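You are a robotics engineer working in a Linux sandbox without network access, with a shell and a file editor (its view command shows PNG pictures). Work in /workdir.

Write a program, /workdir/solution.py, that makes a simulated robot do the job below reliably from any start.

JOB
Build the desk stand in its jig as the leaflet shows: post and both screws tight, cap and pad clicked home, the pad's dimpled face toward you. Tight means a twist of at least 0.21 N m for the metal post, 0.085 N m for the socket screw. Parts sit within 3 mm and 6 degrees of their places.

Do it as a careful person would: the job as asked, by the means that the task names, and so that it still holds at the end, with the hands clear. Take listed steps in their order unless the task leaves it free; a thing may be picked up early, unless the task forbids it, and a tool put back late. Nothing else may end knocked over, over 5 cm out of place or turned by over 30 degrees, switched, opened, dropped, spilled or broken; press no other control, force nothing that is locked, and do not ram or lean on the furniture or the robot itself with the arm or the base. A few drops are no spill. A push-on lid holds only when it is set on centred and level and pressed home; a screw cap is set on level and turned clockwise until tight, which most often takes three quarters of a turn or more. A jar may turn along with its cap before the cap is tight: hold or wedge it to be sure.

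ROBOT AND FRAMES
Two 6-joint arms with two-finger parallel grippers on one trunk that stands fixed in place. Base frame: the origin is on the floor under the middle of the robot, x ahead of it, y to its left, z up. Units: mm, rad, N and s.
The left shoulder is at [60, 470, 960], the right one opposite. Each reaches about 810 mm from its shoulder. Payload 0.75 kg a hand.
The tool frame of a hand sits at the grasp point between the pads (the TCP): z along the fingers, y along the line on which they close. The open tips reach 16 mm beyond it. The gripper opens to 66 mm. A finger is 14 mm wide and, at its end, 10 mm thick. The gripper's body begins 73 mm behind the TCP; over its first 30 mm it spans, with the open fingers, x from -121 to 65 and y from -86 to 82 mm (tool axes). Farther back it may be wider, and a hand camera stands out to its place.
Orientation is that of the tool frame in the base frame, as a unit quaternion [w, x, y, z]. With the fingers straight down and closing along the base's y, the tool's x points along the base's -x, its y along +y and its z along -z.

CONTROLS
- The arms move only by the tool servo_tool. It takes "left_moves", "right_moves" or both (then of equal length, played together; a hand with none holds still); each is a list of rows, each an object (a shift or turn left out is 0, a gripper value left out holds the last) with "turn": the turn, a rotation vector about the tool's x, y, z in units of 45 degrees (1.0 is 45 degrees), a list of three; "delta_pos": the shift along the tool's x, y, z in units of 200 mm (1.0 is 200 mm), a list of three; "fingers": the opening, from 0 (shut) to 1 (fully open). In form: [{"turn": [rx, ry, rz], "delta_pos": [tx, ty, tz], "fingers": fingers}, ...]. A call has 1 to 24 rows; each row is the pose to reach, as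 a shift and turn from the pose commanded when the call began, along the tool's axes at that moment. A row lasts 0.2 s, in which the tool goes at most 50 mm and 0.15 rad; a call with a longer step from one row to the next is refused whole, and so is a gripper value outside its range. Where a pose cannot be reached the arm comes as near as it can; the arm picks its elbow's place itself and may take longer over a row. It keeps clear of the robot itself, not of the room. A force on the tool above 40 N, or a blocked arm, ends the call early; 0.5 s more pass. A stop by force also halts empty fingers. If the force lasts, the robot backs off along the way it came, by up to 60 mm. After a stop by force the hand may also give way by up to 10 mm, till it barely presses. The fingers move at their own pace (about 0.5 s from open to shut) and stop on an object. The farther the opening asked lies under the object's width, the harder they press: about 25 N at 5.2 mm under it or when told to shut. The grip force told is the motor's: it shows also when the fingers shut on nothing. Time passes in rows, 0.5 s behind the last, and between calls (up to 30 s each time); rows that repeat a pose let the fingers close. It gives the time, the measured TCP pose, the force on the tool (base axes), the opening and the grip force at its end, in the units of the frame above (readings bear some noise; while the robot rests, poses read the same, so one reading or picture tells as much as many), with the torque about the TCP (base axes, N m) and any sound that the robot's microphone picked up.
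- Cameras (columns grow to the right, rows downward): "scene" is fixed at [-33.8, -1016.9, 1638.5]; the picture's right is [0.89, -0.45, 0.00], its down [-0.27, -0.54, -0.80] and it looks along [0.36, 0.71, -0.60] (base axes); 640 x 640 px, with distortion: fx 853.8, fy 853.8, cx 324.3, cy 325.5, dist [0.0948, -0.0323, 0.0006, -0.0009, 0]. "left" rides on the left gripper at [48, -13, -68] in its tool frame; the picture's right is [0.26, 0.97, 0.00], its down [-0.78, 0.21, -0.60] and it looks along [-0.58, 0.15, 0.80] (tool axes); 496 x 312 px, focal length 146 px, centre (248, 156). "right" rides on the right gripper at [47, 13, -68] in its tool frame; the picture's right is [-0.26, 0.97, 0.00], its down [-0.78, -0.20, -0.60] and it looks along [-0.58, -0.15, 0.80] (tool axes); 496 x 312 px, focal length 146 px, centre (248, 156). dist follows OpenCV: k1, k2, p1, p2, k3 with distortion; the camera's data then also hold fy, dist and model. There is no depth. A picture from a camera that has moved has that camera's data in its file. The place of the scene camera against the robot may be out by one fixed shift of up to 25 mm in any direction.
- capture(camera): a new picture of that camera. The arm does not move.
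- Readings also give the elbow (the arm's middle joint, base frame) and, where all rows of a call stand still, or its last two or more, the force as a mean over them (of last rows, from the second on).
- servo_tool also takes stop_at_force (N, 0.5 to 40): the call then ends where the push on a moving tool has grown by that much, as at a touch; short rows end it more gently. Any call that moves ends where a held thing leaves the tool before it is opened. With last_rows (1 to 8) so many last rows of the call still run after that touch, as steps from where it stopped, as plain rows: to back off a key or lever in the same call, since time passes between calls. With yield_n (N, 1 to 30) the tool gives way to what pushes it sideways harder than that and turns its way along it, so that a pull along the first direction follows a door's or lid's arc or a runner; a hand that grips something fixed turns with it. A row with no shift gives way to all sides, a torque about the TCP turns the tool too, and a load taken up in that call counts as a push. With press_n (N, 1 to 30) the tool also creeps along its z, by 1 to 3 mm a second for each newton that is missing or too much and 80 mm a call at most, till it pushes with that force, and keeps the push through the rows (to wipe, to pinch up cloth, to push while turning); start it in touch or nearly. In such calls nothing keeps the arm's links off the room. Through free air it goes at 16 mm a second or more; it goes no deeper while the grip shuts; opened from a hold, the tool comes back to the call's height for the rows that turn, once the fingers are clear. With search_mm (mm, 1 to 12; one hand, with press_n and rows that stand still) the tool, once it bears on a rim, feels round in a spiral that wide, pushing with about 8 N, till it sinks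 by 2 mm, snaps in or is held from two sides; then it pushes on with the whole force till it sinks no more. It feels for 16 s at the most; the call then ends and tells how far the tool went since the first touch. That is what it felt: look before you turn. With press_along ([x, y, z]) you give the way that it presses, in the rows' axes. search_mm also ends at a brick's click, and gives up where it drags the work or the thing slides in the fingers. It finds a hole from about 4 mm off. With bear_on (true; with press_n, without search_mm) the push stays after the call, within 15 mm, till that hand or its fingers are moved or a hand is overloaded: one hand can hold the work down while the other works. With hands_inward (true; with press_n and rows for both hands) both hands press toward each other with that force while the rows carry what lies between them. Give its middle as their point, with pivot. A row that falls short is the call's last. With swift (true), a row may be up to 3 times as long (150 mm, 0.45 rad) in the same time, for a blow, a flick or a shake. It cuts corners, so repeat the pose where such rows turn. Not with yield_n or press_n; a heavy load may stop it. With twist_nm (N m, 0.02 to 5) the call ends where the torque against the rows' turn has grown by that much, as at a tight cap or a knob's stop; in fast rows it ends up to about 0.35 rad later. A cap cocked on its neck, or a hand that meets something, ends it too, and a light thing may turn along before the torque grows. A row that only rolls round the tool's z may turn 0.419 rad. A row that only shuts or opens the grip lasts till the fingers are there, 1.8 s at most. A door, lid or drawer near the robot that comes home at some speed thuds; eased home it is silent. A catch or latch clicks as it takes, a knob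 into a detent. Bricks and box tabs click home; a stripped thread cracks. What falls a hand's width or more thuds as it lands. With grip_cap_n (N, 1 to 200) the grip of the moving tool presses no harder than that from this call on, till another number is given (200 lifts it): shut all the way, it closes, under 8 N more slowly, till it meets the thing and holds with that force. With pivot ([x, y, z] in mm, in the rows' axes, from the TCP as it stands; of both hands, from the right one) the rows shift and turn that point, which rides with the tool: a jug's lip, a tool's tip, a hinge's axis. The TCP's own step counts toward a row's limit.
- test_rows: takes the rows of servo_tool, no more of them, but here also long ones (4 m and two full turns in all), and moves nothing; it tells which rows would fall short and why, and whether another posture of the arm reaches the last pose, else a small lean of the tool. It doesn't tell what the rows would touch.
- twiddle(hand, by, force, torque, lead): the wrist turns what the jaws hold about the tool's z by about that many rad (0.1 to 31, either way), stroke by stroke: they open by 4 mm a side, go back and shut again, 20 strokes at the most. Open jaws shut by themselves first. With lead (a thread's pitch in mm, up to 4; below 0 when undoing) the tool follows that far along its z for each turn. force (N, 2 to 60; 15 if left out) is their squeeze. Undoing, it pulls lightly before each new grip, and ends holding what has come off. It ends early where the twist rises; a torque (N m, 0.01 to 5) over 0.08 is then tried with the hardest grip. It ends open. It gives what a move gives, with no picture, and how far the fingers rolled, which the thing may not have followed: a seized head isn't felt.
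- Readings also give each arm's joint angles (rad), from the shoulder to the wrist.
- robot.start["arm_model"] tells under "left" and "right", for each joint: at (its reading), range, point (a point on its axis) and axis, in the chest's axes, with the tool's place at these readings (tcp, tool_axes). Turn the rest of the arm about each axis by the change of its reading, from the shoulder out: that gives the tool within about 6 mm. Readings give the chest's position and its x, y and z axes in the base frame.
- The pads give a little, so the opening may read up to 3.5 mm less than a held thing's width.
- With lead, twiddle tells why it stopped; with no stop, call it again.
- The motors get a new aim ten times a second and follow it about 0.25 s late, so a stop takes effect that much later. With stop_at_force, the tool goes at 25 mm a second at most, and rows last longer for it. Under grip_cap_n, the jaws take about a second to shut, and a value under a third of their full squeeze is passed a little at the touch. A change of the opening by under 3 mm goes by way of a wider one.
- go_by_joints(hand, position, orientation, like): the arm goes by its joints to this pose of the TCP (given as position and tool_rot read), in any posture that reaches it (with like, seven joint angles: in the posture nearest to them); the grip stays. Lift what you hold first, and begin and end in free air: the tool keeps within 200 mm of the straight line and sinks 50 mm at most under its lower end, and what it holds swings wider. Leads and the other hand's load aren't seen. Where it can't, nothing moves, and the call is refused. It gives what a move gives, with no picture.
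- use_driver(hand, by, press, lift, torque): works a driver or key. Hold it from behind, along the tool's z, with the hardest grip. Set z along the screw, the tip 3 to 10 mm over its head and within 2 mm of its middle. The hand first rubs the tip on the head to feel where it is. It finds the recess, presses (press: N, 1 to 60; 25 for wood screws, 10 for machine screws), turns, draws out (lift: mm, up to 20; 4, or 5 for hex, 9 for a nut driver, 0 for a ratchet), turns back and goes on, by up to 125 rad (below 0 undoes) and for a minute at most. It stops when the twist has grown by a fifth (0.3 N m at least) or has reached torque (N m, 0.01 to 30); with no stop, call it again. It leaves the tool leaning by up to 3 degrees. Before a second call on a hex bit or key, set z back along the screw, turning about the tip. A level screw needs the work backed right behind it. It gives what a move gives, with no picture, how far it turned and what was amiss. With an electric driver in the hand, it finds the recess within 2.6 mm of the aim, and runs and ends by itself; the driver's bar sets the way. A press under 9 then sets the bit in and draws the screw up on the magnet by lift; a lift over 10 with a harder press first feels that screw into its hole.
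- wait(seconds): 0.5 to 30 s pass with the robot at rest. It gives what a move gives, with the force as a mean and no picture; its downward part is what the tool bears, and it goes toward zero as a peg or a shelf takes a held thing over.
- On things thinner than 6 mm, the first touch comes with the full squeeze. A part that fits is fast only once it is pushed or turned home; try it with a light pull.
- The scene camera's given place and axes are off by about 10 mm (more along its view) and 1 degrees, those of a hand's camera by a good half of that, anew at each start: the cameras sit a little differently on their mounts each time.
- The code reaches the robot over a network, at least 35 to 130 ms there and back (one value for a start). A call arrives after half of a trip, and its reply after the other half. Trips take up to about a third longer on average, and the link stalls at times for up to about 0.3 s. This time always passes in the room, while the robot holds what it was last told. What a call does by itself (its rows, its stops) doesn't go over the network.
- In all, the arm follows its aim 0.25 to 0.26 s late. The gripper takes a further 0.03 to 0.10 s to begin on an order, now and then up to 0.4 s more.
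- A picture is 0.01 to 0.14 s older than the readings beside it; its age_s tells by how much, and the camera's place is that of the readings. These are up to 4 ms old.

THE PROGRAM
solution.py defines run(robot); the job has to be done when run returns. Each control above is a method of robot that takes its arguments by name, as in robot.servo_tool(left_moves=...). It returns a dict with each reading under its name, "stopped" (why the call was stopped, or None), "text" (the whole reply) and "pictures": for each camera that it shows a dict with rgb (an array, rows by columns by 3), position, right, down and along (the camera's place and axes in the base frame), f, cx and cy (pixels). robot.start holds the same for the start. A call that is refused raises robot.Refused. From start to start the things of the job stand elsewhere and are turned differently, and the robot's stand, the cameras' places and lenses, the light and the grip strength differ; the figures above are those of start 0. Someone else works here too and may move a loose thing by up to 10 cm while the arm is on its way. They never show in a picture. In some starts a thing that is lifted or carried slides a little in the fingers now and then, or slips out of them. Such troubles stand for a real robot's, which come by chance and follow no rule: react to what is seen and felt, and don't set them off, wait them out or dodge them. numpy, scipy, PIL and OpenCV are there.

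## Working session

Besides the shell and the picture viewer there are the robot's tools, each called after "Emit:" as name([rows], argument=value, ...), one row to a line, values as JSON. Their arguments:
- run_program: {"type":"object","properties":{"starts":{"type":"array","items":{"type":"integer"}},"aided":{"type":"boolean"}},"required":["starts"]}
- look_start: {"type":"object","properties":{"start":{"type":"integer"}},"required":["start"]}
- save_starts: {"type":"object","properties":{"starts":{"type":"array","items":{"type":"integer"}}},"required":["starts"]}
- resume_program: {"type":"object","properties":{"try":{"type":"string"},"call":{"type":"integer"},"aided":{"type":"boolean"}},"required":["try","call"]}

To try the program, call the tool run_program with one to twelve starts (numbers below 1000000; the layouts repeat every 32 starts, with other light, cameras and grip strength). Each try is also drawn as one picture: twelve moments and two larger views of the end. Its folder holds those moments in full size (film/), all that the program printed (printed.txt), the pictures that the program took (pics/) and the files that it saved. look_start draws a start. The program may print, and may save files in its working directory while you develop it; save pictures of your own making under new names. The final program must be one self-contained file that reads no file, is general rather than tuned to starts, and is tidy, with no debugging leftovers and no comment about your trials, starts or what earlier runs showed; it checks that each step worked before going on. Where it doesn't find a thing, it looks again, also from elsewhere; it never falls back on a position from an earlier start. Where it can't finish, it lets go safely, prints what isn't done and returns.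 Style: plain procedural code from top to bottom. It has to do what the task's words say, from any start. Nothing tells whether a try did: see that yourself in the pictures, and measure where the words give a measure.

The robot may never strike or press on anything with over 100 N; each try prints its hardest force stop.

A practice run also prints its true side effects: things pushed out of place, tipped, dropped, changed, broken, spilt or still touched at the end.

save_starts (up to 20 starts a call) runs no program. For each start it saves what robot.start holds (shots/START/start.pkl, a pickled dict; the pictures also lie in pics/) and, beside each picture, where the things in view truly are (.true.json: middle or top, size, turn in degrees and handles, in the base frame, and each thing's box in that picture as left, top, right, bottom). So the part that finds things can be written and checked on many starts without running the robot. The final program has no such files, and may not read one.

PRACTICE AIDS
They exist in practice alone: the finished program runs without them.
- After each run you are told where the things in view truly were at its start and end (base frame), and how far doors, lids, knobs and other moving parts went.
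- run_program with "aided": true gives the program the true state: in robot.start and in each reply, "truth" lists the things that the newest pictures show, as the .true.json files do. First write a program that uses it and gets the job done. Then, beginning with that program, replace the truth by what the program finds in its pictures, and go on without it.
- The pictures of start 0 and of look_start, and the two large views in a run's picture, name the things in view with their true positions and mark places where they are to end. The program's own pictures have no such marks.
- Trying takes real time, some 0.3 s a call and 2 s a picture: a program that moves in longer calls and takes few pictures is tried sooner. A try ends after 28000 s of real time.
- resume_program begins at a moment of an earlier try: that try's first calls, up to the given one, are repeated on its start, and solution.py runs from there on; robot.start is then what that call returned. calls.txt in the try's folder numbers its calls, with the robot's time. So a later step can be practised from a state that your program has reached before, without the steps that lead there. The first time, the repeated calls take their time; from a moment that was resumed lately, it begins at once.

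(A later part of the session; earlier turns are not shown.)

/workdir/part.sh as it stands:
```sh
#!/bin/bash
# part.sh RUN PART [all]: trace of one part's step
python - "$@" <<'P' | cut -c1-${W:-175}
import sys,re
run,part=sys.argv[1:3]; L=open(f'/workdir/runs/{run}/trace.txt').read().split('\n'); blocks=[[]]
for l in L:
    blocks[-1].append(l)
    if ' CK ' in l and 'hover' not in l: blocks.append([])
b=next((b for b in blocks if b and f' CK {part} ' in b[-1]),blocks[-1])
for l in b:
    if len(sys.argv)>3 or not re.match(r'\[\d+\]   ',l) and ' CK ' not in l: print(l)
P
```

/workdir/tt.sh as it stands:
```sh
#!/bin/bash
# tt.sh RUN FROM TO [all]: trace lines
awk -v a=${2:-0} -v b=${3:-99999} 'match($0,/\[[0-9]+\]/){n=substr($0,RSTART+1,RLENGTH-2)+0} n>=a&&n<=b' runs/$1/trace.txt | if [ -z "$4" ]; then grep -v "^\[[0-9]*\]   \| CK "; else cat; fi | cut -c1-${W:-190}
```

```bash
cd /workdir; cat rel2.py; cat hv.py; cat t21.py; cat lg.py; ./tt.sh 043_start12 1027 1143 all | cut -c1-120 | grep -v stroke | head -40
```

```text
"""dev: rel2.py RUN A B part seat dx : true offset of a part from its seat at each picture, next to the trace's estimate"""
import sys,re,os; os.environ['OPENBLAS_NUM_THREADS']='1'
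import hooks,dbg,numpy as np
from main import *
run,a,b,part,base=sys.argv[1:6]; a,b=int(a),int(b); place=SEATS[part][1]
est={}
for l in open(f'runs/{run}/trace.txt'):
    m=re.search(r'\[(\d+)\]\s+look .*lean(\(.*?\)) (\(.*\))',l)
    if m: est[int(m[1])]=m[2]+' '+m[3]
for n,name,k,r in hooks.read_log('runs/'+run):
    if a<=n<=b and name=='capture' and r.get('truth'):
        P={k:(T,t) for k,T,t in dbg.true_poses(r['truth']) if T[2,3]>757}
        if kind_of(part) in P and kind_of(base) in P:
            print(n,'true',(P[kind_of(part)][0]-P[kind_of(base)][0]@place)[:3,3].round(1),'tilt',P[kind_of(part)][1],P[kind_of(base)][1],'est',est.get(n))
"""dev only: state and picture at a part's hover checkpoint"""
import os; os.environ['OPENBLAS_NUM_THREADS']='1'
import main as M, hooks, dbg, pickle, glob, cv2, copy, functools
from main import *
@functools.lru_cache(1)
def log_of(run): return [(n,k,r) for n,name,k,r in hooks.read_log(run) if name=='capture']
def hover(path):
    s,t,n=pickle.load(open(path,'rb')); state.clear(); things.clear(); state.update(s); things.update(t)
    m,k,r=[c for c in log_of(os.path.dirname(path)) if c[0]<=n][-1]
    v=view_from(k['camera'],hooks.with_rgb('',m,r)['pictures'][k['camera']])
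    return v,r.get('truth') or []
"""dev: replay 040 and dump the close looks"""
import sys,os,pickle,copy; os.environ['OPENBLAS_NUM_THREADS']='1'; sys.path.insert(0,'/workdir'); os.environ['NOSHOT']='1'
import main as M, hooks, numpy as np, tracer as tr, sol_short as S
from main import state,things
s=int(sys.argv[1]); run=f'/workdir/runs/040_start{s}'
os.makedirs(f'/tmp/r{s}',exist_ok=True); os.chdir(f'/tmp/r{s}')
k=pickle.load(open(run+'/ck_survey.pkl','rb'))[2]
R=hooks.Replay(run,k); tr.restore(R,run+'/ck_survey.pkl')
dump=[]
g=M.backing
def b(name,pose,views,doubt=(2.5,5)):
    r=g(name,pose,views,doubt)
    if doubt[0]==1: dump.append((s,R.n,r,pose,copy.deepcopy({k:v for k,v in state.items() if k not in('robot','mat','reply')}),copy.deepcopy(things),views))
    return r
M.backing=b
try:
    for k in (0,1): S.attempt(S.nylon,'nylon%d'%(k+1),(2*s+k)%6)
    if s%3==0 and 'nylon2' in things: S.attempt(S.flat,'nylon2')
    S.attempt(S.drop,'screw1'); S.attempt(S.raising,'screw1')
except hooks.Diverged as e: print('diverged',e)
pickle.dump(dump,open(f'/tmp/close_{s}.pkl','wb')); print(s,len(dump),R.n)
"""dev only: lg.py RUN FROM TO: readings of the calls"""
import sys,hooks,numpy as np
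np.set_printoptions(suppress=True,precision=1,linewidth=200)
for n,name,k,r in hooks.read_log('runs/'+sys.argv[1]):
    if int(sys.argv[2])<=n<=int(sys.argv[3]) and name!='capture':
        h=k.get('hand') or ('left' if 'left_moves' in k else 'right' if 'right_moves' in k else None)
        if h: last=h
        h=h or last
        print(n,name[:5],h[0],len(k.get(h+'_moves',[])),r.get('refused') or (np.array(r[h+'_position']),np.array(r[h+'_joint angles'])[[0,1,3,4,5,6]].round(2).tolist(),r[h+'_finger_gap'],r[h+'_force'],(r['stopped'] or '')[:200]))
[1027]   look r screw1:0.49
[1027] shows_seated screw1 True 0.49 lie(0.3 0.1 -0.2 -1.4 0.4 -150.3) est[367 -95 903] err(-0.3 0.7 1.0) tilt 3
[1027] let_go screw1 True  est[367 -95 903] err(-0.3 0.7 1.0) tilt 3
[1029]   look r screw1:0.38
[1031]   look r screw1:0.40
[1033]   look r screw1:0.43
[1036]   settle 1 (-0.3 -0.1 0.4) trim (-0.9 -0.7 -0.3) stretch 512
[1041]   settle 0 (0.5 0.5 0.3) trim (-0.9 -0.7 -0.3) stretch 512
[1047]   look r screw1:0.43
[1050]   settle 1 (-0.1 0.4 0.4) trim (-0.8 -0.9 -0.5) stretch 511
[1056]   look r screw1:0.36
[1059]   settle 1 (0.3 0.3 0.4) trim (-1.0 -1.1 -0.7) stretch 511
[1067]   settle 1 (-0.5 -0.1 -0.3) trim (-0.7 -1.0 -0.6) stretch 511
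[1075]   settle 1 (0.1 -0.2 -0.1) trim (-0.7 -1.0 -0.5) stretch 511
[1081]   look r screw1:0.40
[1084]   settle 1 (0.7 -0.3 -0.1) trim (-1.1 -0.8 -0.5) stretch 510
[1090]   look r screw1:0.37
[1093]   settle 1 (0.0 -0.3 -0.2) trim (-1.1 -0.6 -0.3) stretch 510
[1099]   look r screw1:0.48
[1105]   settle 2 (-0.3 0.2 0.5) trim (-0.8 -0.7 0.4) stretch 509
[1111]   look r screw1:0.53
[1114]   settle 1 (0.6 -0.0 0.7) trim (-1.2 -0.7 0.0) stretch 509
[1120]   look r screw1:0.42
[1123]   settle 1 (-0.1 0.3 0.7) trim (-1.1 -0.8 -0.3) stretch 509
[1129]   look r screw1:0.42
[1132]   settle 1 (-0.2 -0.3 0.4) trim (-1.0 -0.7 -0.6) stretch 508
[1138]   look r screw1:0.55
[1141]   settle 1 (0.1 0.0 -0.4) trim (-1.1 -0.7 -0.4) stretch 508
```

```bash
cd /workdir; for s in 42 54; do echo == $s; W=200 ./part.sh 043_start$s screw1 | grep -v "^s[0-9]" | head -70; done
```

```text
== 42

== 54
[889] seen_close screw1 True [ 504. -106.  750.] 64 64 20 24 32 37 32 26 1 28 31 26 21 22 65  est[ 505 -106  750] err(6.6 4.1 -0.0) tilt 0
[889] find_again screw1   est[ 505 -106  750] err(6.6 4.1 -0.0) tilt 0
[889] PLAN screw1 right cost 4.1 tilt 0 w 9.6  
[893] approach screw1 True 0.48 est[ 505 -105  750] err(6.9 4.7 0.0) tilt 0
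[902] grasp screw1 right gap 8.8 F 29.9
[904] pick screw1   gap 8.8 est[ 505 -105  776] err(7.4 5.4 0.4) tilt 0
[908] bring screw1  (-0.4 0.4 14.7) gap 8.8 est[421 -91 919] err(6.2 4.1 0.4) tilt 3
[936] (-0.4 0.4 14.7) lined (-3.0 4.1 10.2) play (0.2 0.0 -0.4 0.3 -0.4 0.3)
[971] (-2.7 2.8 5.2) lined (0.3 0.8 9.9) play (0.3 0.0 -0.7 0.1 0.7 0.2)
[980] feed (2.8 -3.0 -2.9)
[980] insert screw1  (2.8 -3.0 -2.9) gap 8.6 est[425 -95 901] err(6.6 2.1 0.3) tilt 4
[983] shows_seated screw1 True 0.56 lie(0.6 -0.0 -0.4 1.6 0.4 148.2) est[424 -93 904] err(6.2 4.4 2.9) tilt 4
[983] let_go screw1 True  est[424 -93 904] err(6.2 4.4 2.9) tilt 4
[1002] !! Trouble: the fingers missed the screw1
[1023] !! Trouble: the fingers missed the screw1
[1044] !! Trouble: the fingers missed the screw1
[1067] stroke 3.15 gap 8.4 F 30 d(1.1 -1.3 -1.2) z 914.4 M 0.05 [('arm', [417, -65, 892], 4, -86), ('met', [415, -44, 850], 0, -131), ('soc', [418, -96, 910], 4, 70)]
[1077] stroke 3.14 gap 8.4 F 30 d(0.5 -0.7 -0.5) z 914.2 M 0.04 [('arm', [416, -65, 892], 4, -87), ('met', [415, -44, 850], 0, -131), ('soc', [417, -96, 910], 4, -115)]
[1086] stroke 3.14 gap 8.1 F 30 d(-0.1 -0.2 -0.8) z 913.4 M 0.00 [('arm', [416, -65, 892], 4, -89), ('met', [415, -45, 850], 0, -131), ('soc', [416, -96, 910], 3, 62)]
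[1096] stroke 3.14 gap 8.7 F 30 d(-0.6 0.5 -0.5) z 912.5 M 0.01 [('arm', [415, -65, 892], 3, -91), ('met', [415, -45, 850], 0, -131), ('soc', [413, -96, 909], 3, -119)]
[1106] stroke 3.14 gap 8.3 F 30 d(-0.4 -0.2 -0.7) z 913.4 M 0.02 [('arm', [415, -65, 892], 4, -91), ('met', [415, -45, 850], 0, -131), ('soc', [414, -96, 909], 4, 61)]
[1118] stroke 3.14 gap 7.6 F 30 d(-0.6 0.8 -0.3) z 913.9 M 0.01 [('arm', [415, -65, 892], 4, -91), ('met', [415, -44, 850], 0, -131), ('soc', [414, -96, 908], 4, -119)]
[1128] stroke 3.14 gap 7.9 F 30 d(-0.1 0.1 -0.3) z 913.2 M 0.04 [('arm', [415, -65, 892], 3, -91), ('met', [415, -44, 850], 0, -131), ('soc', [414, -96, 908], 3, 61)]
[1137] stroke 3.14 gap 7.6 F 30 d(-0.5 0.9 -0.0) z 912.2 M -0.02 [('arm', [415, -65, 892], 4, -91), ('met', [415, -45, 850], 0, -131), ('soc', [414, -96, 907], 4, -119)]
[1143] stroke 3.14 gap 7.8 F 30 d(-0.9 1.2 -0.3) z 912.6 M 0.01 [('arm', [415, -65, 892], 3, -91), ('met', [415, -45, 850], 0, -131), ('soc', [413, -96, 907], 3, 61)]
[1156] stroke 3.14 gap 7.9 F 30 d(-0.2 1.1 -0.1) z 912.4 M -0.02 [('arm', [415, -65, 892], 2, -91), ('met', [415, -45, 850], 0, -131), ('soc', [414, -95, 907], 2, -119)]
[1162] stroke 3.14 gap 7.6 F 30 d(-0.4 1.1 0.0) z 912.9 M 0.01 [('arm', [415, -65, 892], 1, -91), ('met', [415, -45, 850], 0, -131), ('soc', [415, -95, 907], 1, 61)]
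[1170] stroke 2.44 gap 8.5 F 30 d(0.1 1.3 -0.2) z 911.8 M 0.10 [('arm', [415, -65, 892], 0, -91), ('met', [415, -45, 850], 0, -131), ('soc', [415, -94, 908], 0, -78)]
[1175] wind_up 0.075 True 0.10 0.05 0.13 0.07 0.11
[1183] stroke 0.79 gap 9.0 F 30 d(-0.5 0.6 0.2) z 911.2 M 0.01 [('arm', [416, -65, 892], 0, -91), ('met', [415, -45, 850], 0, -131), ('soc', [415, -94, 908], 0, -126)]
[1184] stroke 0.78 gap 9.0 F 30 d(-0.5 0.7 -0.3) z 911.5 M 0.13 [('arm', [416, -65, 892], 0, -91), ('met', [415, -45, 850], 0, -131), ('soc', [415, -94, 908], 0, -131)]
[1189] wind_up 0.075 True 0.13 0.10 0.10 0.08 0.03
[1197] stroke 0.77 gap 8.3 F 30 d(-0.6 1.0 0.5) z 912.4 M 0.17 [('arm', [415, -65, 892], 0, -92), ('met', [415, -45, 850], 0, -131), ('soc', [415, -95, 908], 0, -152)]
[1202] wind_up 0.075 True 0.17 0.14 0.10 0.09 0.04
[1210] stroke 0.77 gap 8.6 F 30 d(-0.6 0.7 -0.0) z 913.0 M 0.16 [('arm', [415, -65, 892], 0, -92), ('met', [416, -45, 850], 0, -131), ('soc', [414, -94, 908], 0, -154)]
[1215] wind_up 0.075 True 0.16 0.18 0.15 0.10 0.06
[1218] tighten screw1   est[420 -92 899] err(6.4 1.8 -0.3) tilt 0
```

```bash
cd /workdir; W=200 ./tt.sh 043_start42 960 1300 | grep -v "^s[0-9]" | head -60; python lg.py 043_start54 984 1003 | cut -c1-170
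```

```text
[963] approach screw1 True 0.63 est[322  30 750] err(1.0 2.5 0.0) tilt 0
[981] grasp screw1 right gap 8.9 F 20.4
[983] pick screw1   gap 8.9 est[322  30 777] err(0.5 2.2 0.7) tilt 0
[987] bring screw1  (-0.7 0.9 16.4) gap 8.9 est[415 -91 921] err(0.4 3.0 -0.1) tilt 2
[1018] (-0.7 0.9 16.4) lined (-2.0 4.9 8.2) play (0.4 -0.5 1.0 -0.6 -0.7 0.6)
[1019] go_by_joints  pop F [-5.2, -6.5, 3.2] gap 8.9 (-2.0 4.9 8.2)
[1041] (-0.2 5.7 5.2) lined (-0.2 -0.0 8.8) play (0.6 0.6 0.2 -1.1 -1.2 0.8)
[1050] feed (3.5 -1.7 -3.6)
[1050] insert screw1  (3.5 -1.7 -3.6) gap 8.9 est[421 -94 901] err(1.7 1.9 -0.4) tilt 4
[1053] shows_seated screw1 True 0.42 lie(0.5 -0.1 -0.4 0.7 0.7 88.5) est[419 -93 904] err(-0.3 2.9 2.0) tilt 4
[1053] let_go screw1 True  est[419 -93 904] err(-0.3 2.9 2.0) tilt 4
[1072] !! Trouble: the fingers missed the screw1
[1083] stroke 3.14 gap 8.8 F 20 d(0.3 -0.5 -1.0) z 914.2 M 0.03 [('arm', [416, -65, 892], 4, -87), ('met', [415, -45, 850], 0, 163), ('soc', [417, -96, 910], 4, -171)]
[1100] !! Trouble: the fingers missed the screw1
[1121] !! Trouble: the fingers missed the screw1
[1132] stroke 3.14 gap 8.3 F 21 d(-0.5 0.4 -1.3) z 914.4 M 0.00 [('arm', [416, -65, 892], 4, -89), ('met', [415, -45, 850], 0, 164), ('soc', [416, -96, 910], 4, 4)]
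[1148] stroke 3.14 gap 8.5 F 21 d(-2.3 1.9 -0.5) z 911.7 M 0.02 [('arm', [415, -68, 892], 5, -91), ('met', [415, -46, 851], 1, 163), ('soc', [414, -98, 909], 5, -177)]
[1158] stroke 3.14 gap 8.5 F 21 d(-1.0 1.2 -1.5) z 913.0 M 0.03 [('arm', [415, -66, 892], 4, -92), ('met', [415, -45, 850], 0, 163), ('soc', [413, -97, 909], 4, 2)]
[1168] stroke 3.14 gap 7.9 F 21 d(-1.4 1.6 -0.5) z 913.2 M 0.01 [('arm', [414, -67, 892], 4, -93), ('met', [415, -46, 851], 0, 163), ('soc', [413, -98, 908], 4, -179)]
[1178] stroke 3.14 gap 7.8 F 22 d(-2.7 2.0 -0.9) z 913.8 M 0.00 [('arm', [414, -68, 892], 4, -93), ('met', [415, -47, 851], 1, 163), ('soc', [412, -99, 908], 4, 1)]
[1184] stroke 3.14 gap 7.8 F 21 d(-2.0 1.8 -0.7) z 912.9 M 0.01 [('arm', [414, -67, 892], 4, -92), ('met', [415, -46, 851], 1, 163), ('soc', [413, -98, 907], 4, -179)]
[1191] stroke 3.13 gap 7.8 F 21 d(-0.2 -0.9 -1.0) z 913.7 M 0.04 [('arm', [416, -66, 892], 3, -90), ('met', [416, -45, 850], 0, 163), ('soc', [415, -96, 907], 3, 1)]
[1210] stroke 3.14 gap 8.4 F 21 d(-2.4 2.5 -0.3) z 910.9 M 0.03 [('arm', [414, -69, 892], 4, -92), ('met', [415, -47, 851], 1, 163), ('soc', [412, -99, 907], 4, -179)]
[1222] stroke 3.13 gap 8.0 F 21 d(-2.7 2.4 0.4) z 912.2 M 0.03 [('arm', [414, -67, 892], 2, -92), ('met', [415, -46, 851], 1, 163), ('soc', [413, -97, 907], 2, 1)]
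[1232] stroke 3.14 gap 8.5 F 21 d(-2.1 2.0 -0.1) z 911.2 M -0.01 [('arm', [414, -68, 892], 1, -93), ('met', [415, -46, 851], 1, 163), ('soc', [412, -97, 908], 1, -178)]
[1241] stroke 2.46 gap 7.7 F 22 d(-1.8 2.8 0.2) z 912.4 M 0.06 [('arm', [415, -67, 892], 0, -92), ('met', [415, -46, 851], 0, 163), ('soc', [414, -96, 908], 0, 41)]
[1242] stroke 0.66 gap 7.7 F 20 d(0.7 0.5 0.1) z 912.6 M 0.12 [('arm', [414, -67, 892], 1, -92), ('met', [415, -45, 850], 0, 163), ('soc', [413, -96, 908], 1, 6)]
[1247] wind_up 0.090 True 0.12 0.13 0.11 0.09 0.09
[1256] stroke 0.79 gap 8.7 F 21 d(-1.1 1.9 -0.3) z 913.0 M -0.01 [('arm', [415, -66, 892], 0, -93), ('met', [415, -45, 850], 0, 163), ('soc', [413, -95, 908], 0, -4)]
[1257] stroke 0.78 gap 8.9 F 21 d(-0.2 0.7 -0.4) z 912.7 M 0.10 [('arm', [415, -66, 892], 0, -93), ('met', [415, -45, 850], 0, 163), ('soc', [413, -95, 908], 0, -7)]
[1262] wind_up 0.090 True 0.10 0.06 0.09 0.06 -0.03
[1270] stroke 0.79 gap 8.4 F 21 d(-1.3 1.5 -0.3) z 913.3 M 0.02 [('arm', [415, -66, 892], 0, -93), ('met', [416, -45, 850], 0, 163), ('soc', [414, -95, 908], 0, -7)]
[1271] stroke 0.79 gap 8.9 F 20 d(-1.2 1.4 -0.5) z 913.0 M 0.07 [('arm', [415, -66, 892], 0, -93), ('met', [416, -45, 850], 0, 163), ('soc', [414, -95, 908], 0, -7)]
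[1276] wind_up 0.090 True 0.07 0.13 0.04 0.01 -0.01
[1284] stroke 0.79 gap 8.6 F 21 d(-1.3 2.2 -0.4) z 913.5 M 0.05 [('arm', [415, -66, 892], 0, -93), ('met', [416, -45, 850], 0, 163), ('soc', [413, -95, 908], 0, -7)]
[1285] stroke 0.79 gap 8.6 F 21 d(-1.9 1.5 -0.0) z 913.1 M 0.06 [('arm', [415, -66, 892], 0, -93), ('met', [416, -45, 850], 0, 163), ('soc', [413, -95, 908], 0, -7)]
[1286] stroke 0.79 gap 7.9 F 21 d(-1.6 2.9 -0.2) z 913.1 M 0.09 [('arm', [415, -67, 892], 0, -93), ('met', [416, -46, 850], 0, 163), ('soc', [413, -96, 908], 0, -7)]
[1290] order servo_tool RuntimeError('an arm was stopped') None
[1290] !! Trouble: an arm was stopped
[1290] !! Not done: screw1, holder, cup2, screw2, pad
984 servo r 10 (array([ 421.6, -103.7,  966.7]), [0.79, 0.62, 0.96, 0.01, 1.61, -0.8], 20.6, [8.6, 9.7, 1.6], '')
986 servo r 7 (array([ 420.9, -104.2,  943.3]), [0.79, 0.63, 1.02, 0.01, 1.54, -0.8], 20.6, [0.9, 0.5, 2.5], '')
988 servo r 7 (array([ 422.1, -104.1,  931.1]), [0.79, 0.64, 1.04, 0.01, 1.51, -0.8], 15.6, [1.3, 0.4, 2.4], '')
990 go_by r 0 (array([ 418.7, -103.7,  944.9]), [0.8, 0.61, 1.04, -0.01, 1.52, -0.78], 15.6, [3.5, 3.0, -2.8], '')
991 go_by r 0 (array([ 419.7, -103. ,  935.5]), [0.79, 0.63, 1.04, 0.01, 1.51, -0.8], 15.6, [1.4, 0.9, 8.0], '')
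992 wait r 0 (array([ 420.5, -103.1,  935.1]), [0.79, 0.63, 1.04, 0.01, 1.51, -0.8], 15.7, [3.3, 2.1, 9.7], '')
993 go_by r 0 (array([ 420.2, -103.4,  941.5]), [0.8, 0.62, 1.05, -0.01, 1.51, -0.78], 15.5, [9.2, 9.3, -0.2], '')
994 go_by r 0 (array([ 420.3, -103.2,  935.1]), [0.79, 0.62, 1.06, 0.01, 1.49, -0.8], 15.1, [0.9, 1.2, 13.9], '')
995 wait r 0 (array([ 420.7, -103.2,  934.9]), [0.79, 0.62, 1.06, 0.01, 1.49, -0.8], 15.4, [0.4, 1.6, 13.4], '')
996 go_by r 0 (array([ 418.6, -104.9,  937.1]), [0.8, 0.62, 1.07, -0.01, 1.5, -0.78], 15.8, [3.8, 4.1, -3.1], '')
997 go_by r 0 (array([ 420.3, -104. ,  934.7]), [0.79, 0.62, 1.07, 0.01, 1.48, -0.8], 14.9, [3.0, 3.9, 16.8], '')
998 wait r 0 (array([ 420.4, -104. ,  934.7]), [0.79, 0.62, 1.07, 0.01, 1.48, -0.8], 15.3, [-3.3, -2.3, 12.4], '')
999 go_by r 0 (array([ 417.6, -106. ,  936.4]), [0.8, 0.62, 1.07, -0.01, 1.51, -0.78], 15.5, [0.8, -0.1, -3.6], '')
1000 go_by r 0 (array([ 420.6, -104.6,  935. ]), [0.79, 0.62, 1.07, 0.01, 1.48, -0.8], 15.1, [0.3, 0.7, 13.8], '')
1001 wait r 0 (array([ 420.6, -104.7,  934.8]), [0.79, 0.62, 1.07, 0.01, 1.48, -0.81], 15.6, [1.0, -1.1, 12.7], '')
1002 servo r 2 (array([ 422.4, -106.2,  935.2]), [0.78, 0.62, 1.08, 0.01, 1.48, -0.81], 0.0, [-0.3, -1.3, 13.4], '')
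1003 servo r 2 (array([ 423.4, -106.2,  935.3]), [0.78, 0.61, 1.08, 0.01, 1.48, -0.81], 5.9, [3.1, 0.5, 14.7], '')
```

```bash
cd /workdir; R=043 T=socket,collar C="(190,50,310,150)" S=4 N=3 python mp.py 54:985 54:987 54:990 54:1005 54:1052 42:1058
```

```text
043_start54 985 [('arm colla', [417, -66, 892], 4, -87), ('socket sc', [418, -97, 911], 4, -101)]
043_start54 987 [('arm colla', [417, -66, 892], 4, -87), ('socket sc', [418, -97, 911], 4, -101)]
043_start54 989 [('arm colla', [417, -66, 892], 4, -87), ('socket sc', [418, -97, 911], 4, -101)]
043_start54 1006 [('arm colla', [416, -66, 892], 4, -88), ('socket sc', [418, -96, 911], 4, -101)]
043_start54 1052 [('arm colla', [417, -65, 892], 4, -86), ('socket sc', [419, -96, 911], 4, -105)]
043_start42 1057 [('arm colla', [417, -65, 892], 4, -86), ('socket sc', [419, -96, 911], 4, 16)]
```

View /workdir/v/a.png

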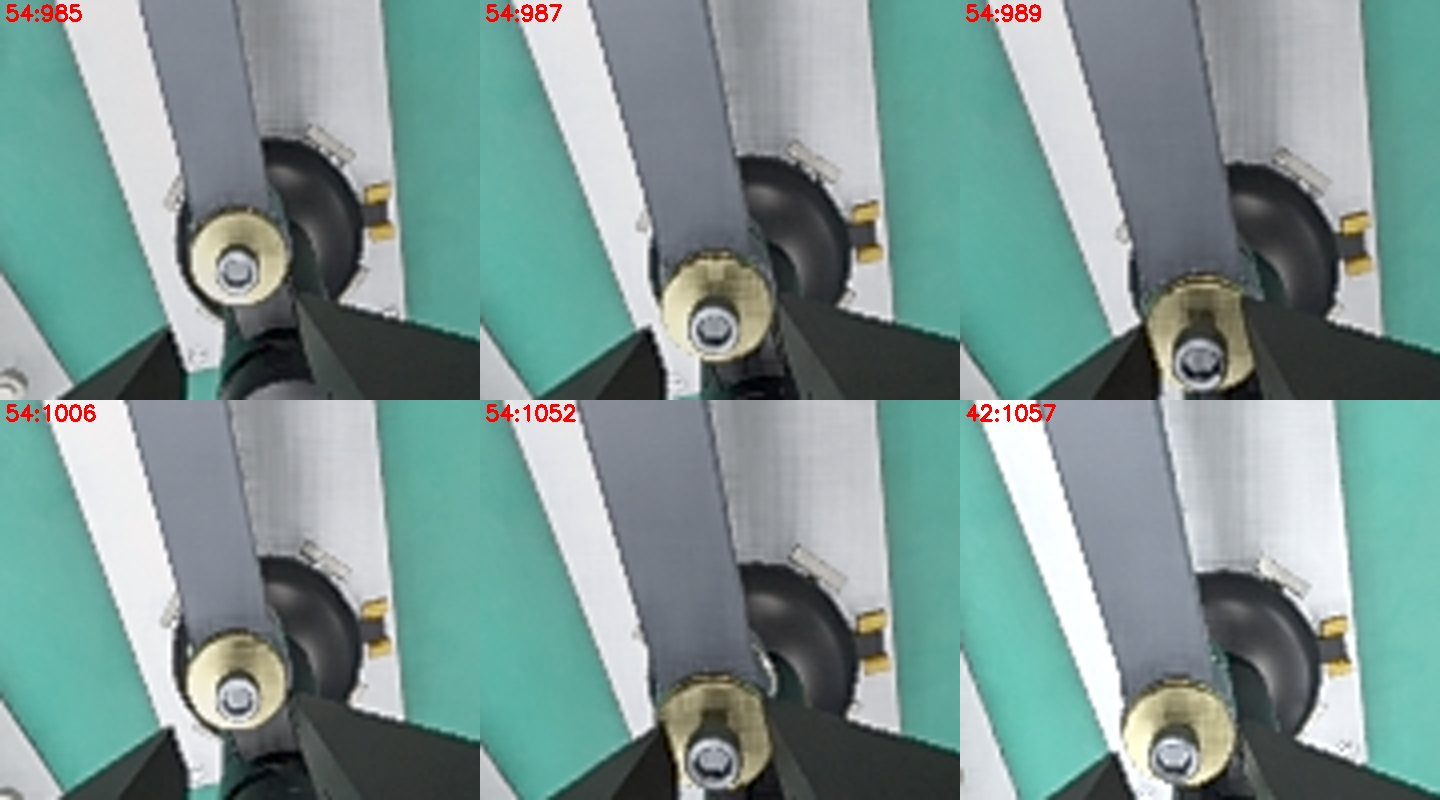

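```bash
cd /workdir; W=200 ./tt.sh 043_start63 700 1130 | grep -v "^s[0-9]" | head -60;  W=200 ./tt.sh 043_start15 860 1000 | grep -v "^s[0-9]" | head -30
```

```text
[701] bring nylon1  (-0.8 -1.0 29.7) gap 23.1 est[366 -43 916] err(0.6 3.5 0.5) tilt 3
[732] (-0.8 -1.0 29.7) lined (-0.2 -1.1 23.0) play (0.2 0.6 0.3 0.0 -0.7 -0.2)
[737] shows_seated nylon1 True 0.57 lie(0.2 -0.2 0.1 0.4 -0.1 -30.2) est[366 -41 888] err(-0.0 4.0 -0.4) tilt 1
[738] shows_seated nylon1 True 0.56 lie(0.1 -0.2 0.2 0.4 -0.1 -30.1) est[366 -41 888] err(-0.2 4.0 -0.2) tilt 1
[738] let_go nylon1 True  est[366 -41 888] err(-0.2 4.0 -0.2) tilt 1
[738] centre collar   est[366   9 876] err(-0.4 3.7 -0.1) tilt 1 yaw -89/-90
[738] PLAN arm right cost 2.7 tilt 12 w 17.5  
[743] approach arm True 0.46 est[ 418 -231  750] err(0.2 4.3 0.1) tilt 0 yaw -91/-92
[752] grasp arm right gap 16.8 F 23.1
[753] order servo_tool RuntimeError('the arm slipped out') None
[753] !! Trouble: the arm slipped out
[757] centre collar   est[366   9 876] err(-0.5 3.5 -0.1) tilt 1 yaw -89/-90
[761] seen_close arm True [ 418. -231.  750.] 50 50  est[ 416 -229  750] err(-0.5 3.2 0.0) tilt 0 yaw -88/-88
[761] find_again arm   est[ 416 -229  750] err(-0.5 3.2 0.0) tilt 0 yaw -88/-88
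[761] PLAN arm right cost 3.3 tilt 12 w 17.5  
[766] approach arm True 0.39 est[ 417 -229  750] err(0.1 3.7 -0.0) tilt 0 yaw -88/-88
[772] grasp arm right gap 16.9 F 22.4
[774] pick arm   gap 16.9 est[ 415 -229  775] err(-0.1 4.4 -0.7) tilt 0 yaw -88/-88
[778] bring arm  (-0.8 1.6 27.3) gap 16.9 est[365 -39 917] err(-0.8 4.3 0.1) tilt 0 yaw -91/-91
[785] (-0.8 1.6 27.3) lined (0.3 0.2 21.7) play (-0.2 0.2 -0.5 -0.2 0.1 0.1)
[797] insert arm  (1.4 -1.3 -0.3) gap 16.9 est[367 -42 890] err(1.1 2.4 0.6) tilt 2 yaw -90/-90
[800] shows_seated arm True 0.51 lie(-0.3 0.3 2.6 -1.0 -0.5 -0.3) est[366 -41 892] err(-0.2 4.6 2.0) tilt 1 yaw -91/-90
[800] let_go arm True  est[366 -41 892] err(-0.2 4.6 2.0) tilt 1 yaw -91/-90
[808] approach cap True 0.47 est[365   9 898] err(-0.5 3.8 -0.3) tilt 1
[817] grasp cap left gap 37.9 F 22.8
[827] PLAN cup1 right cost 5.5 tilt 30 w 22  
[832] approach cup1 True 0.51 est[519  -6 766] err(0.3 6.3 -0.2) tilt 0
[844] grasp cup1 right gap 21.5 F 23.3
[846] pick cup1   gap 21.5 est[519  -7 790] err(1.2 6.4 0.2) tilt 1
[850] bring cup1  (1.9 -0.0 11.6) gap 21.5 est[368 -40 915] err(1.1 4.5 -0.6) tilt 1
[864] (1.9 -0.0 11.6) lined (0.7 0.4 8.5) play (-0.2 -0.5 0.7 0.3 -0.4 0.4)
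[873] shows_seated cup1 True 0.62 lie(-0.1 0.4 0.0 0.0 -0.2 0.2) est[367 -41 904] err(0.7 4.5 -0.3) tilt 1
[873] let_go cup1 True  est[367 -41 904] err(0.7 4.5 -0.3) tilt 1
[873] centre cup1   est[367 -41 904] err(0.7 4.5 -0.3) tilt 1
[878] approach cap True 0.60 est[366   9 898] err(0.8 3.9 -0.2) tilt 1
[884] grasp cap left gap 37.6 F 23.1
[894] PLAN nylon2 right cost 6.9 tilt 36 w 24  
[900] approach nylon2 False 0.17 est[523  37 766] err(4.1 1.2 13.8) tilt 64
[906] seen_close nylon2 False [523.  37. 766.] 26 31  
[923] seen_close nylon2 False [465. 157. 756.] 15 15  
[927] seen_close nylon2 False [509. 157. 756.] 16 16  
[932] seen_close nylon2 False [401.   1. 758.] 0 0  
[983] seen_close nylon2 False [ 386. -510.  750.] 7 7  
[987] seen_close nylon2 False [ 482. -508.  750.] 9 8  
[992] seen_close nylon2 False [ 242. -254.  750.] 13 13  
[998] seen_close nylon2 False [ 242. -238.  750.] 13 12  
[1006] seen_close nylon2 False [398. -10. 758.] 0 0  
[1012] seen_close nylon2 False [ 362. -154.  758.] 12 11  
[1012] !! Trouble: the nylon2 is not to be seen
[1017] seen_close nylon2 False [523.  37. 766.] 25 31  
[1034] seen_close nylon2 False [465. 157. 756.] 15 14  
[1038] seen_close nylon2 False [511. 157. 756.] 15 15  
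[1044] seen_close nylon2 False [399. -19. 758.] 26 6  
[1096] seen_close nylon2 False [ 366. -172.  758.] 20 11  
[1101] seen_close nylon2 False [ 482. -508.  750.] 8 7  
[1105] seen_close nylon2 False [ 506. -508.  750.] 10 8  
[1110] seen_close nylon2 False [ 242. -238.  750.] 11 11  
[1114] seen_close nylon2 False [ 242. -258.  750.] 11 12  
[1121] seen_close nylon2 False [396.  32. 758.] 0 0  
[1121] !! Trouble: the nylon2 is not to be seen
[861] approach cap True 0.48 est[424   7 901] err(1.6 -3.0 1.1) tilt 4
[867] grasp cap left gap 37.9 F 20.1
[881] PLAN cup1 left cost 8.0 tilt 36 w 22  
[885] approach cup1 True 0.46 est[582  11 766] err(0.3 -2.3 0.1) tilt 0
[897] grasp cup1 left gap 20.6 F 20.3
[899] pick cup1   gap 20.7 est[584  11 791] err(0.8 -3.8 0.1) tilt 1
[903] bring cup1  (2.0 -0.1 11.3) gap 20.7 est[418 -43 918] err(0.7 -1.9 0.6) tilt 4
[934] (2.0 -0.1 11.3) lined (1.6 -0.4 7.3) play (0.2 0.5 -0.0 -0.4 -1.0 0.3)
[943] shows_seated cup1 True 0.56 lie(0.4 0.5 0.1 1.6 -0.5 -15.1) est[416 -44 907] err(0.2 -2.7 -0.3) tilt 3
[943] let_go cup1 True  est[416 -44 907] err(0.2 -2.7 -0.3) tilt 3
[943] centre cup1   est[416 -44 907] err(0.2 -2.7 -0.3) tilt 3
[943] PLAN nylon2 left cost 9.7 tilt 42 w 24  
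[947] approach nylon2 False 0.16 est[587  54 766] err(5.5 -6.8 14.0) tilt 64
[951] seen_close nylon2 False [587.  54. 766.] 21 23  
[968] seen_close nylon2 False [465. -14. 758.] 0 16  
[974] seen_close nylon2 False [555. 156. 756.] 15 15  
[979] seen_close nylon2 False [599. 176. 756.] 11 11  
```

```bash
cd /workdir; R=043 T=nylon,cup C="(160,0,340,150)" S=3 N=3 python mp.py 63:830 63:835 63:845 63:898 63:902 63:906 15:885 15:888 15:898; python lg.py 043_start63 828 846 | cut -c1-150
```

```text
043_start63 830 [('nylon was', [366, -45, 890], 0, -121), ('brass cup', [519, -12, 769], 0, -95), ('nylon was', [520, 36, 767], 64, -119), ('brass cup', [515, -54, 769], 0, -95)]
043_start63 834 [('nylon was', [366, -45, 890], 0, -121), ('brass cup', [519, -12, 769], 0, -95), ('nylon was', [520, 36, 767], 64, -119), ('brass cup', [515, -54, 769], 0, -95)]
043_start63 846 [('nylon was', [366, -45, 890], 0, -121), ('brass cup', [518, -13, 793], 1, -95), ('nylon was', [519, 36, 767], 64, -120), ('brass cup', [515, -55, 769], 0, -95)]
043_start63 898 [('nylon was', [367, -45, 890], 0, -122), ('brass cup', [367, -45, 908], 1, -90), ('nylon was', [519, 36, 767], 64, -120), ('brass cup', [515, -55, 769], 0, -95)]
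043_start63 900 [('nylon was', [367, -45, 890], 0, -122), ('brass cup', [367, -45, 908], 1, -90), ('nylon was', [519, 36, 767], 64, -120), ('brass cup', [515, -55, 769], 0, -95)]
043_start63 906 [('brass cup', [367, -45, 908], 1, -90), ('nylon was', [519, 36, 767], 64, -120), ('brass cup', [515, -55, 769], 0, -95)]
043_start15 885 [('nylon was', [416, -41, 892], 3, -140), ('brass cup', [582, 13, 769], 0, -96), ('nylon was', [582, 60, 767], 64, -124), ('brass cup', [578, -30, 769], 0, -96)]
043_start15 887 [('nylon was', [416, -41, 892], 3, -140), ('brass cup', [582, 13, 769], 0, -96), ('nylon was', [582, 60, 767], 64, -124), ('brass cup', [578, -30, 769], 0, -96)]
043_start15 899 [('nylon was', [416, -41, 892], 3, -140), ('brass cup', [583, 15, 794], 1, -95), ('nylon was', [582, 61, 767], 64, -124), ('brass cup', [577, -29, 769], 0, -96)]
828 servo l 19 (array([ 274.3,  461.7, 1056.2]), [-0.0, -0.49, 2.05, 0.04, 1.57, -0.01], 53.6, [1.6, 0.4, -3.2], '')
829 servo r 21 (array([515.3,  -7. , 813.6]), [0.77, 0.91, 1.03, 0.1, 0.7, -0.3], 39.8, [0.8, 0.7, 2.4], '')
831 servo r 6 (array([514.2,  -9. , 787.8]), [0.77, 0.95, 1.04, 0.12, 0.66, -0.32], 39.8, [-0.7, -1.4, 1.9], '')
833 servo r 6 (array([514.7,  -9.3, 782.2]), [0.77, 0.96, 1.04, 0.12, 0.65, -0.32], 39.8, [0.1, 0.0, 1.7], '')
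835 go_by r 0 (array([514.1,  -9.4, 790.4]), [0.78, 0.94, 1.04, 0.07, 0.66, -0.29], 39.8, [1.5, 1.3, -4.5], '')
836 go_by r 0 (array([514. ,  -9.3, 779.8]), [0.77, 0.96, 1.06, 0.12, 0.62, -0.33], 39.8, [1.1, 1.7, 2.7], '')
837 wait r 0 (array([513.5, -10.3, 777.7]), [0.77, 0.96, 1.06, 0.13, 0.63, -0.33], 39.8, [-2.3, -2.8, 1.1], '')
838 go_by r 0 (array([512.5,  -8. , 791. ]), [0.78, 0.94, 1.04, 0.07, 0.67, -0.29], 39.8, [0.2, -0.2, -3.5], '')
839 go_by r 0 (array([514.1,  -8. , 782.3]), [0.77, 0.96, 1.04, 0.11, 0.64, -0.32], 39.8, [2.2, 1.5, 2.5], '')
840 wait r 0 (array([514. ,  -8.2, 781.6]), [0.77, 0.96, 1.05, 0.12, 0.64, -0.32], 39.8, [1.2, 1.7, 2.5], '')
841 go_by r 0 (array([513.4,  -8.6, 789.9]), [0.78, 0.95, 1.03, 0.07, 0.67, -0.29], 39.8, [0.3, -0.2, -4.3], '')
842 go_by r 0 (array([514.5,  -7.8, 782. ]), [0.77, 0.96, 1.04, 0.11, 0.64, -0.32], 39.8, [2.4, 1.9, 2.2], '')
843 wait r 0 (array([514.2,  -8.6, 780.6]), [0.77, 0.96, 1.04, 0.12, 0.64, -0.32], 39.8, [1.8, 1.8, 0.8], '')
844 servo r 2 (array([514.4,  -8.8, 780.1]), [0.77, 0.96, 1.05, 0.12, 0.64, -0.32], 21.5, [1.8, 1.9, 2.0], '')
845 servo r 7 (array([514.5, -10. , 804.3]), [0.77, 0.92, 1.04, 0.1, 0.68, -0.3], 21.5, [-0.1, 0.0, -4.7], '')
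```

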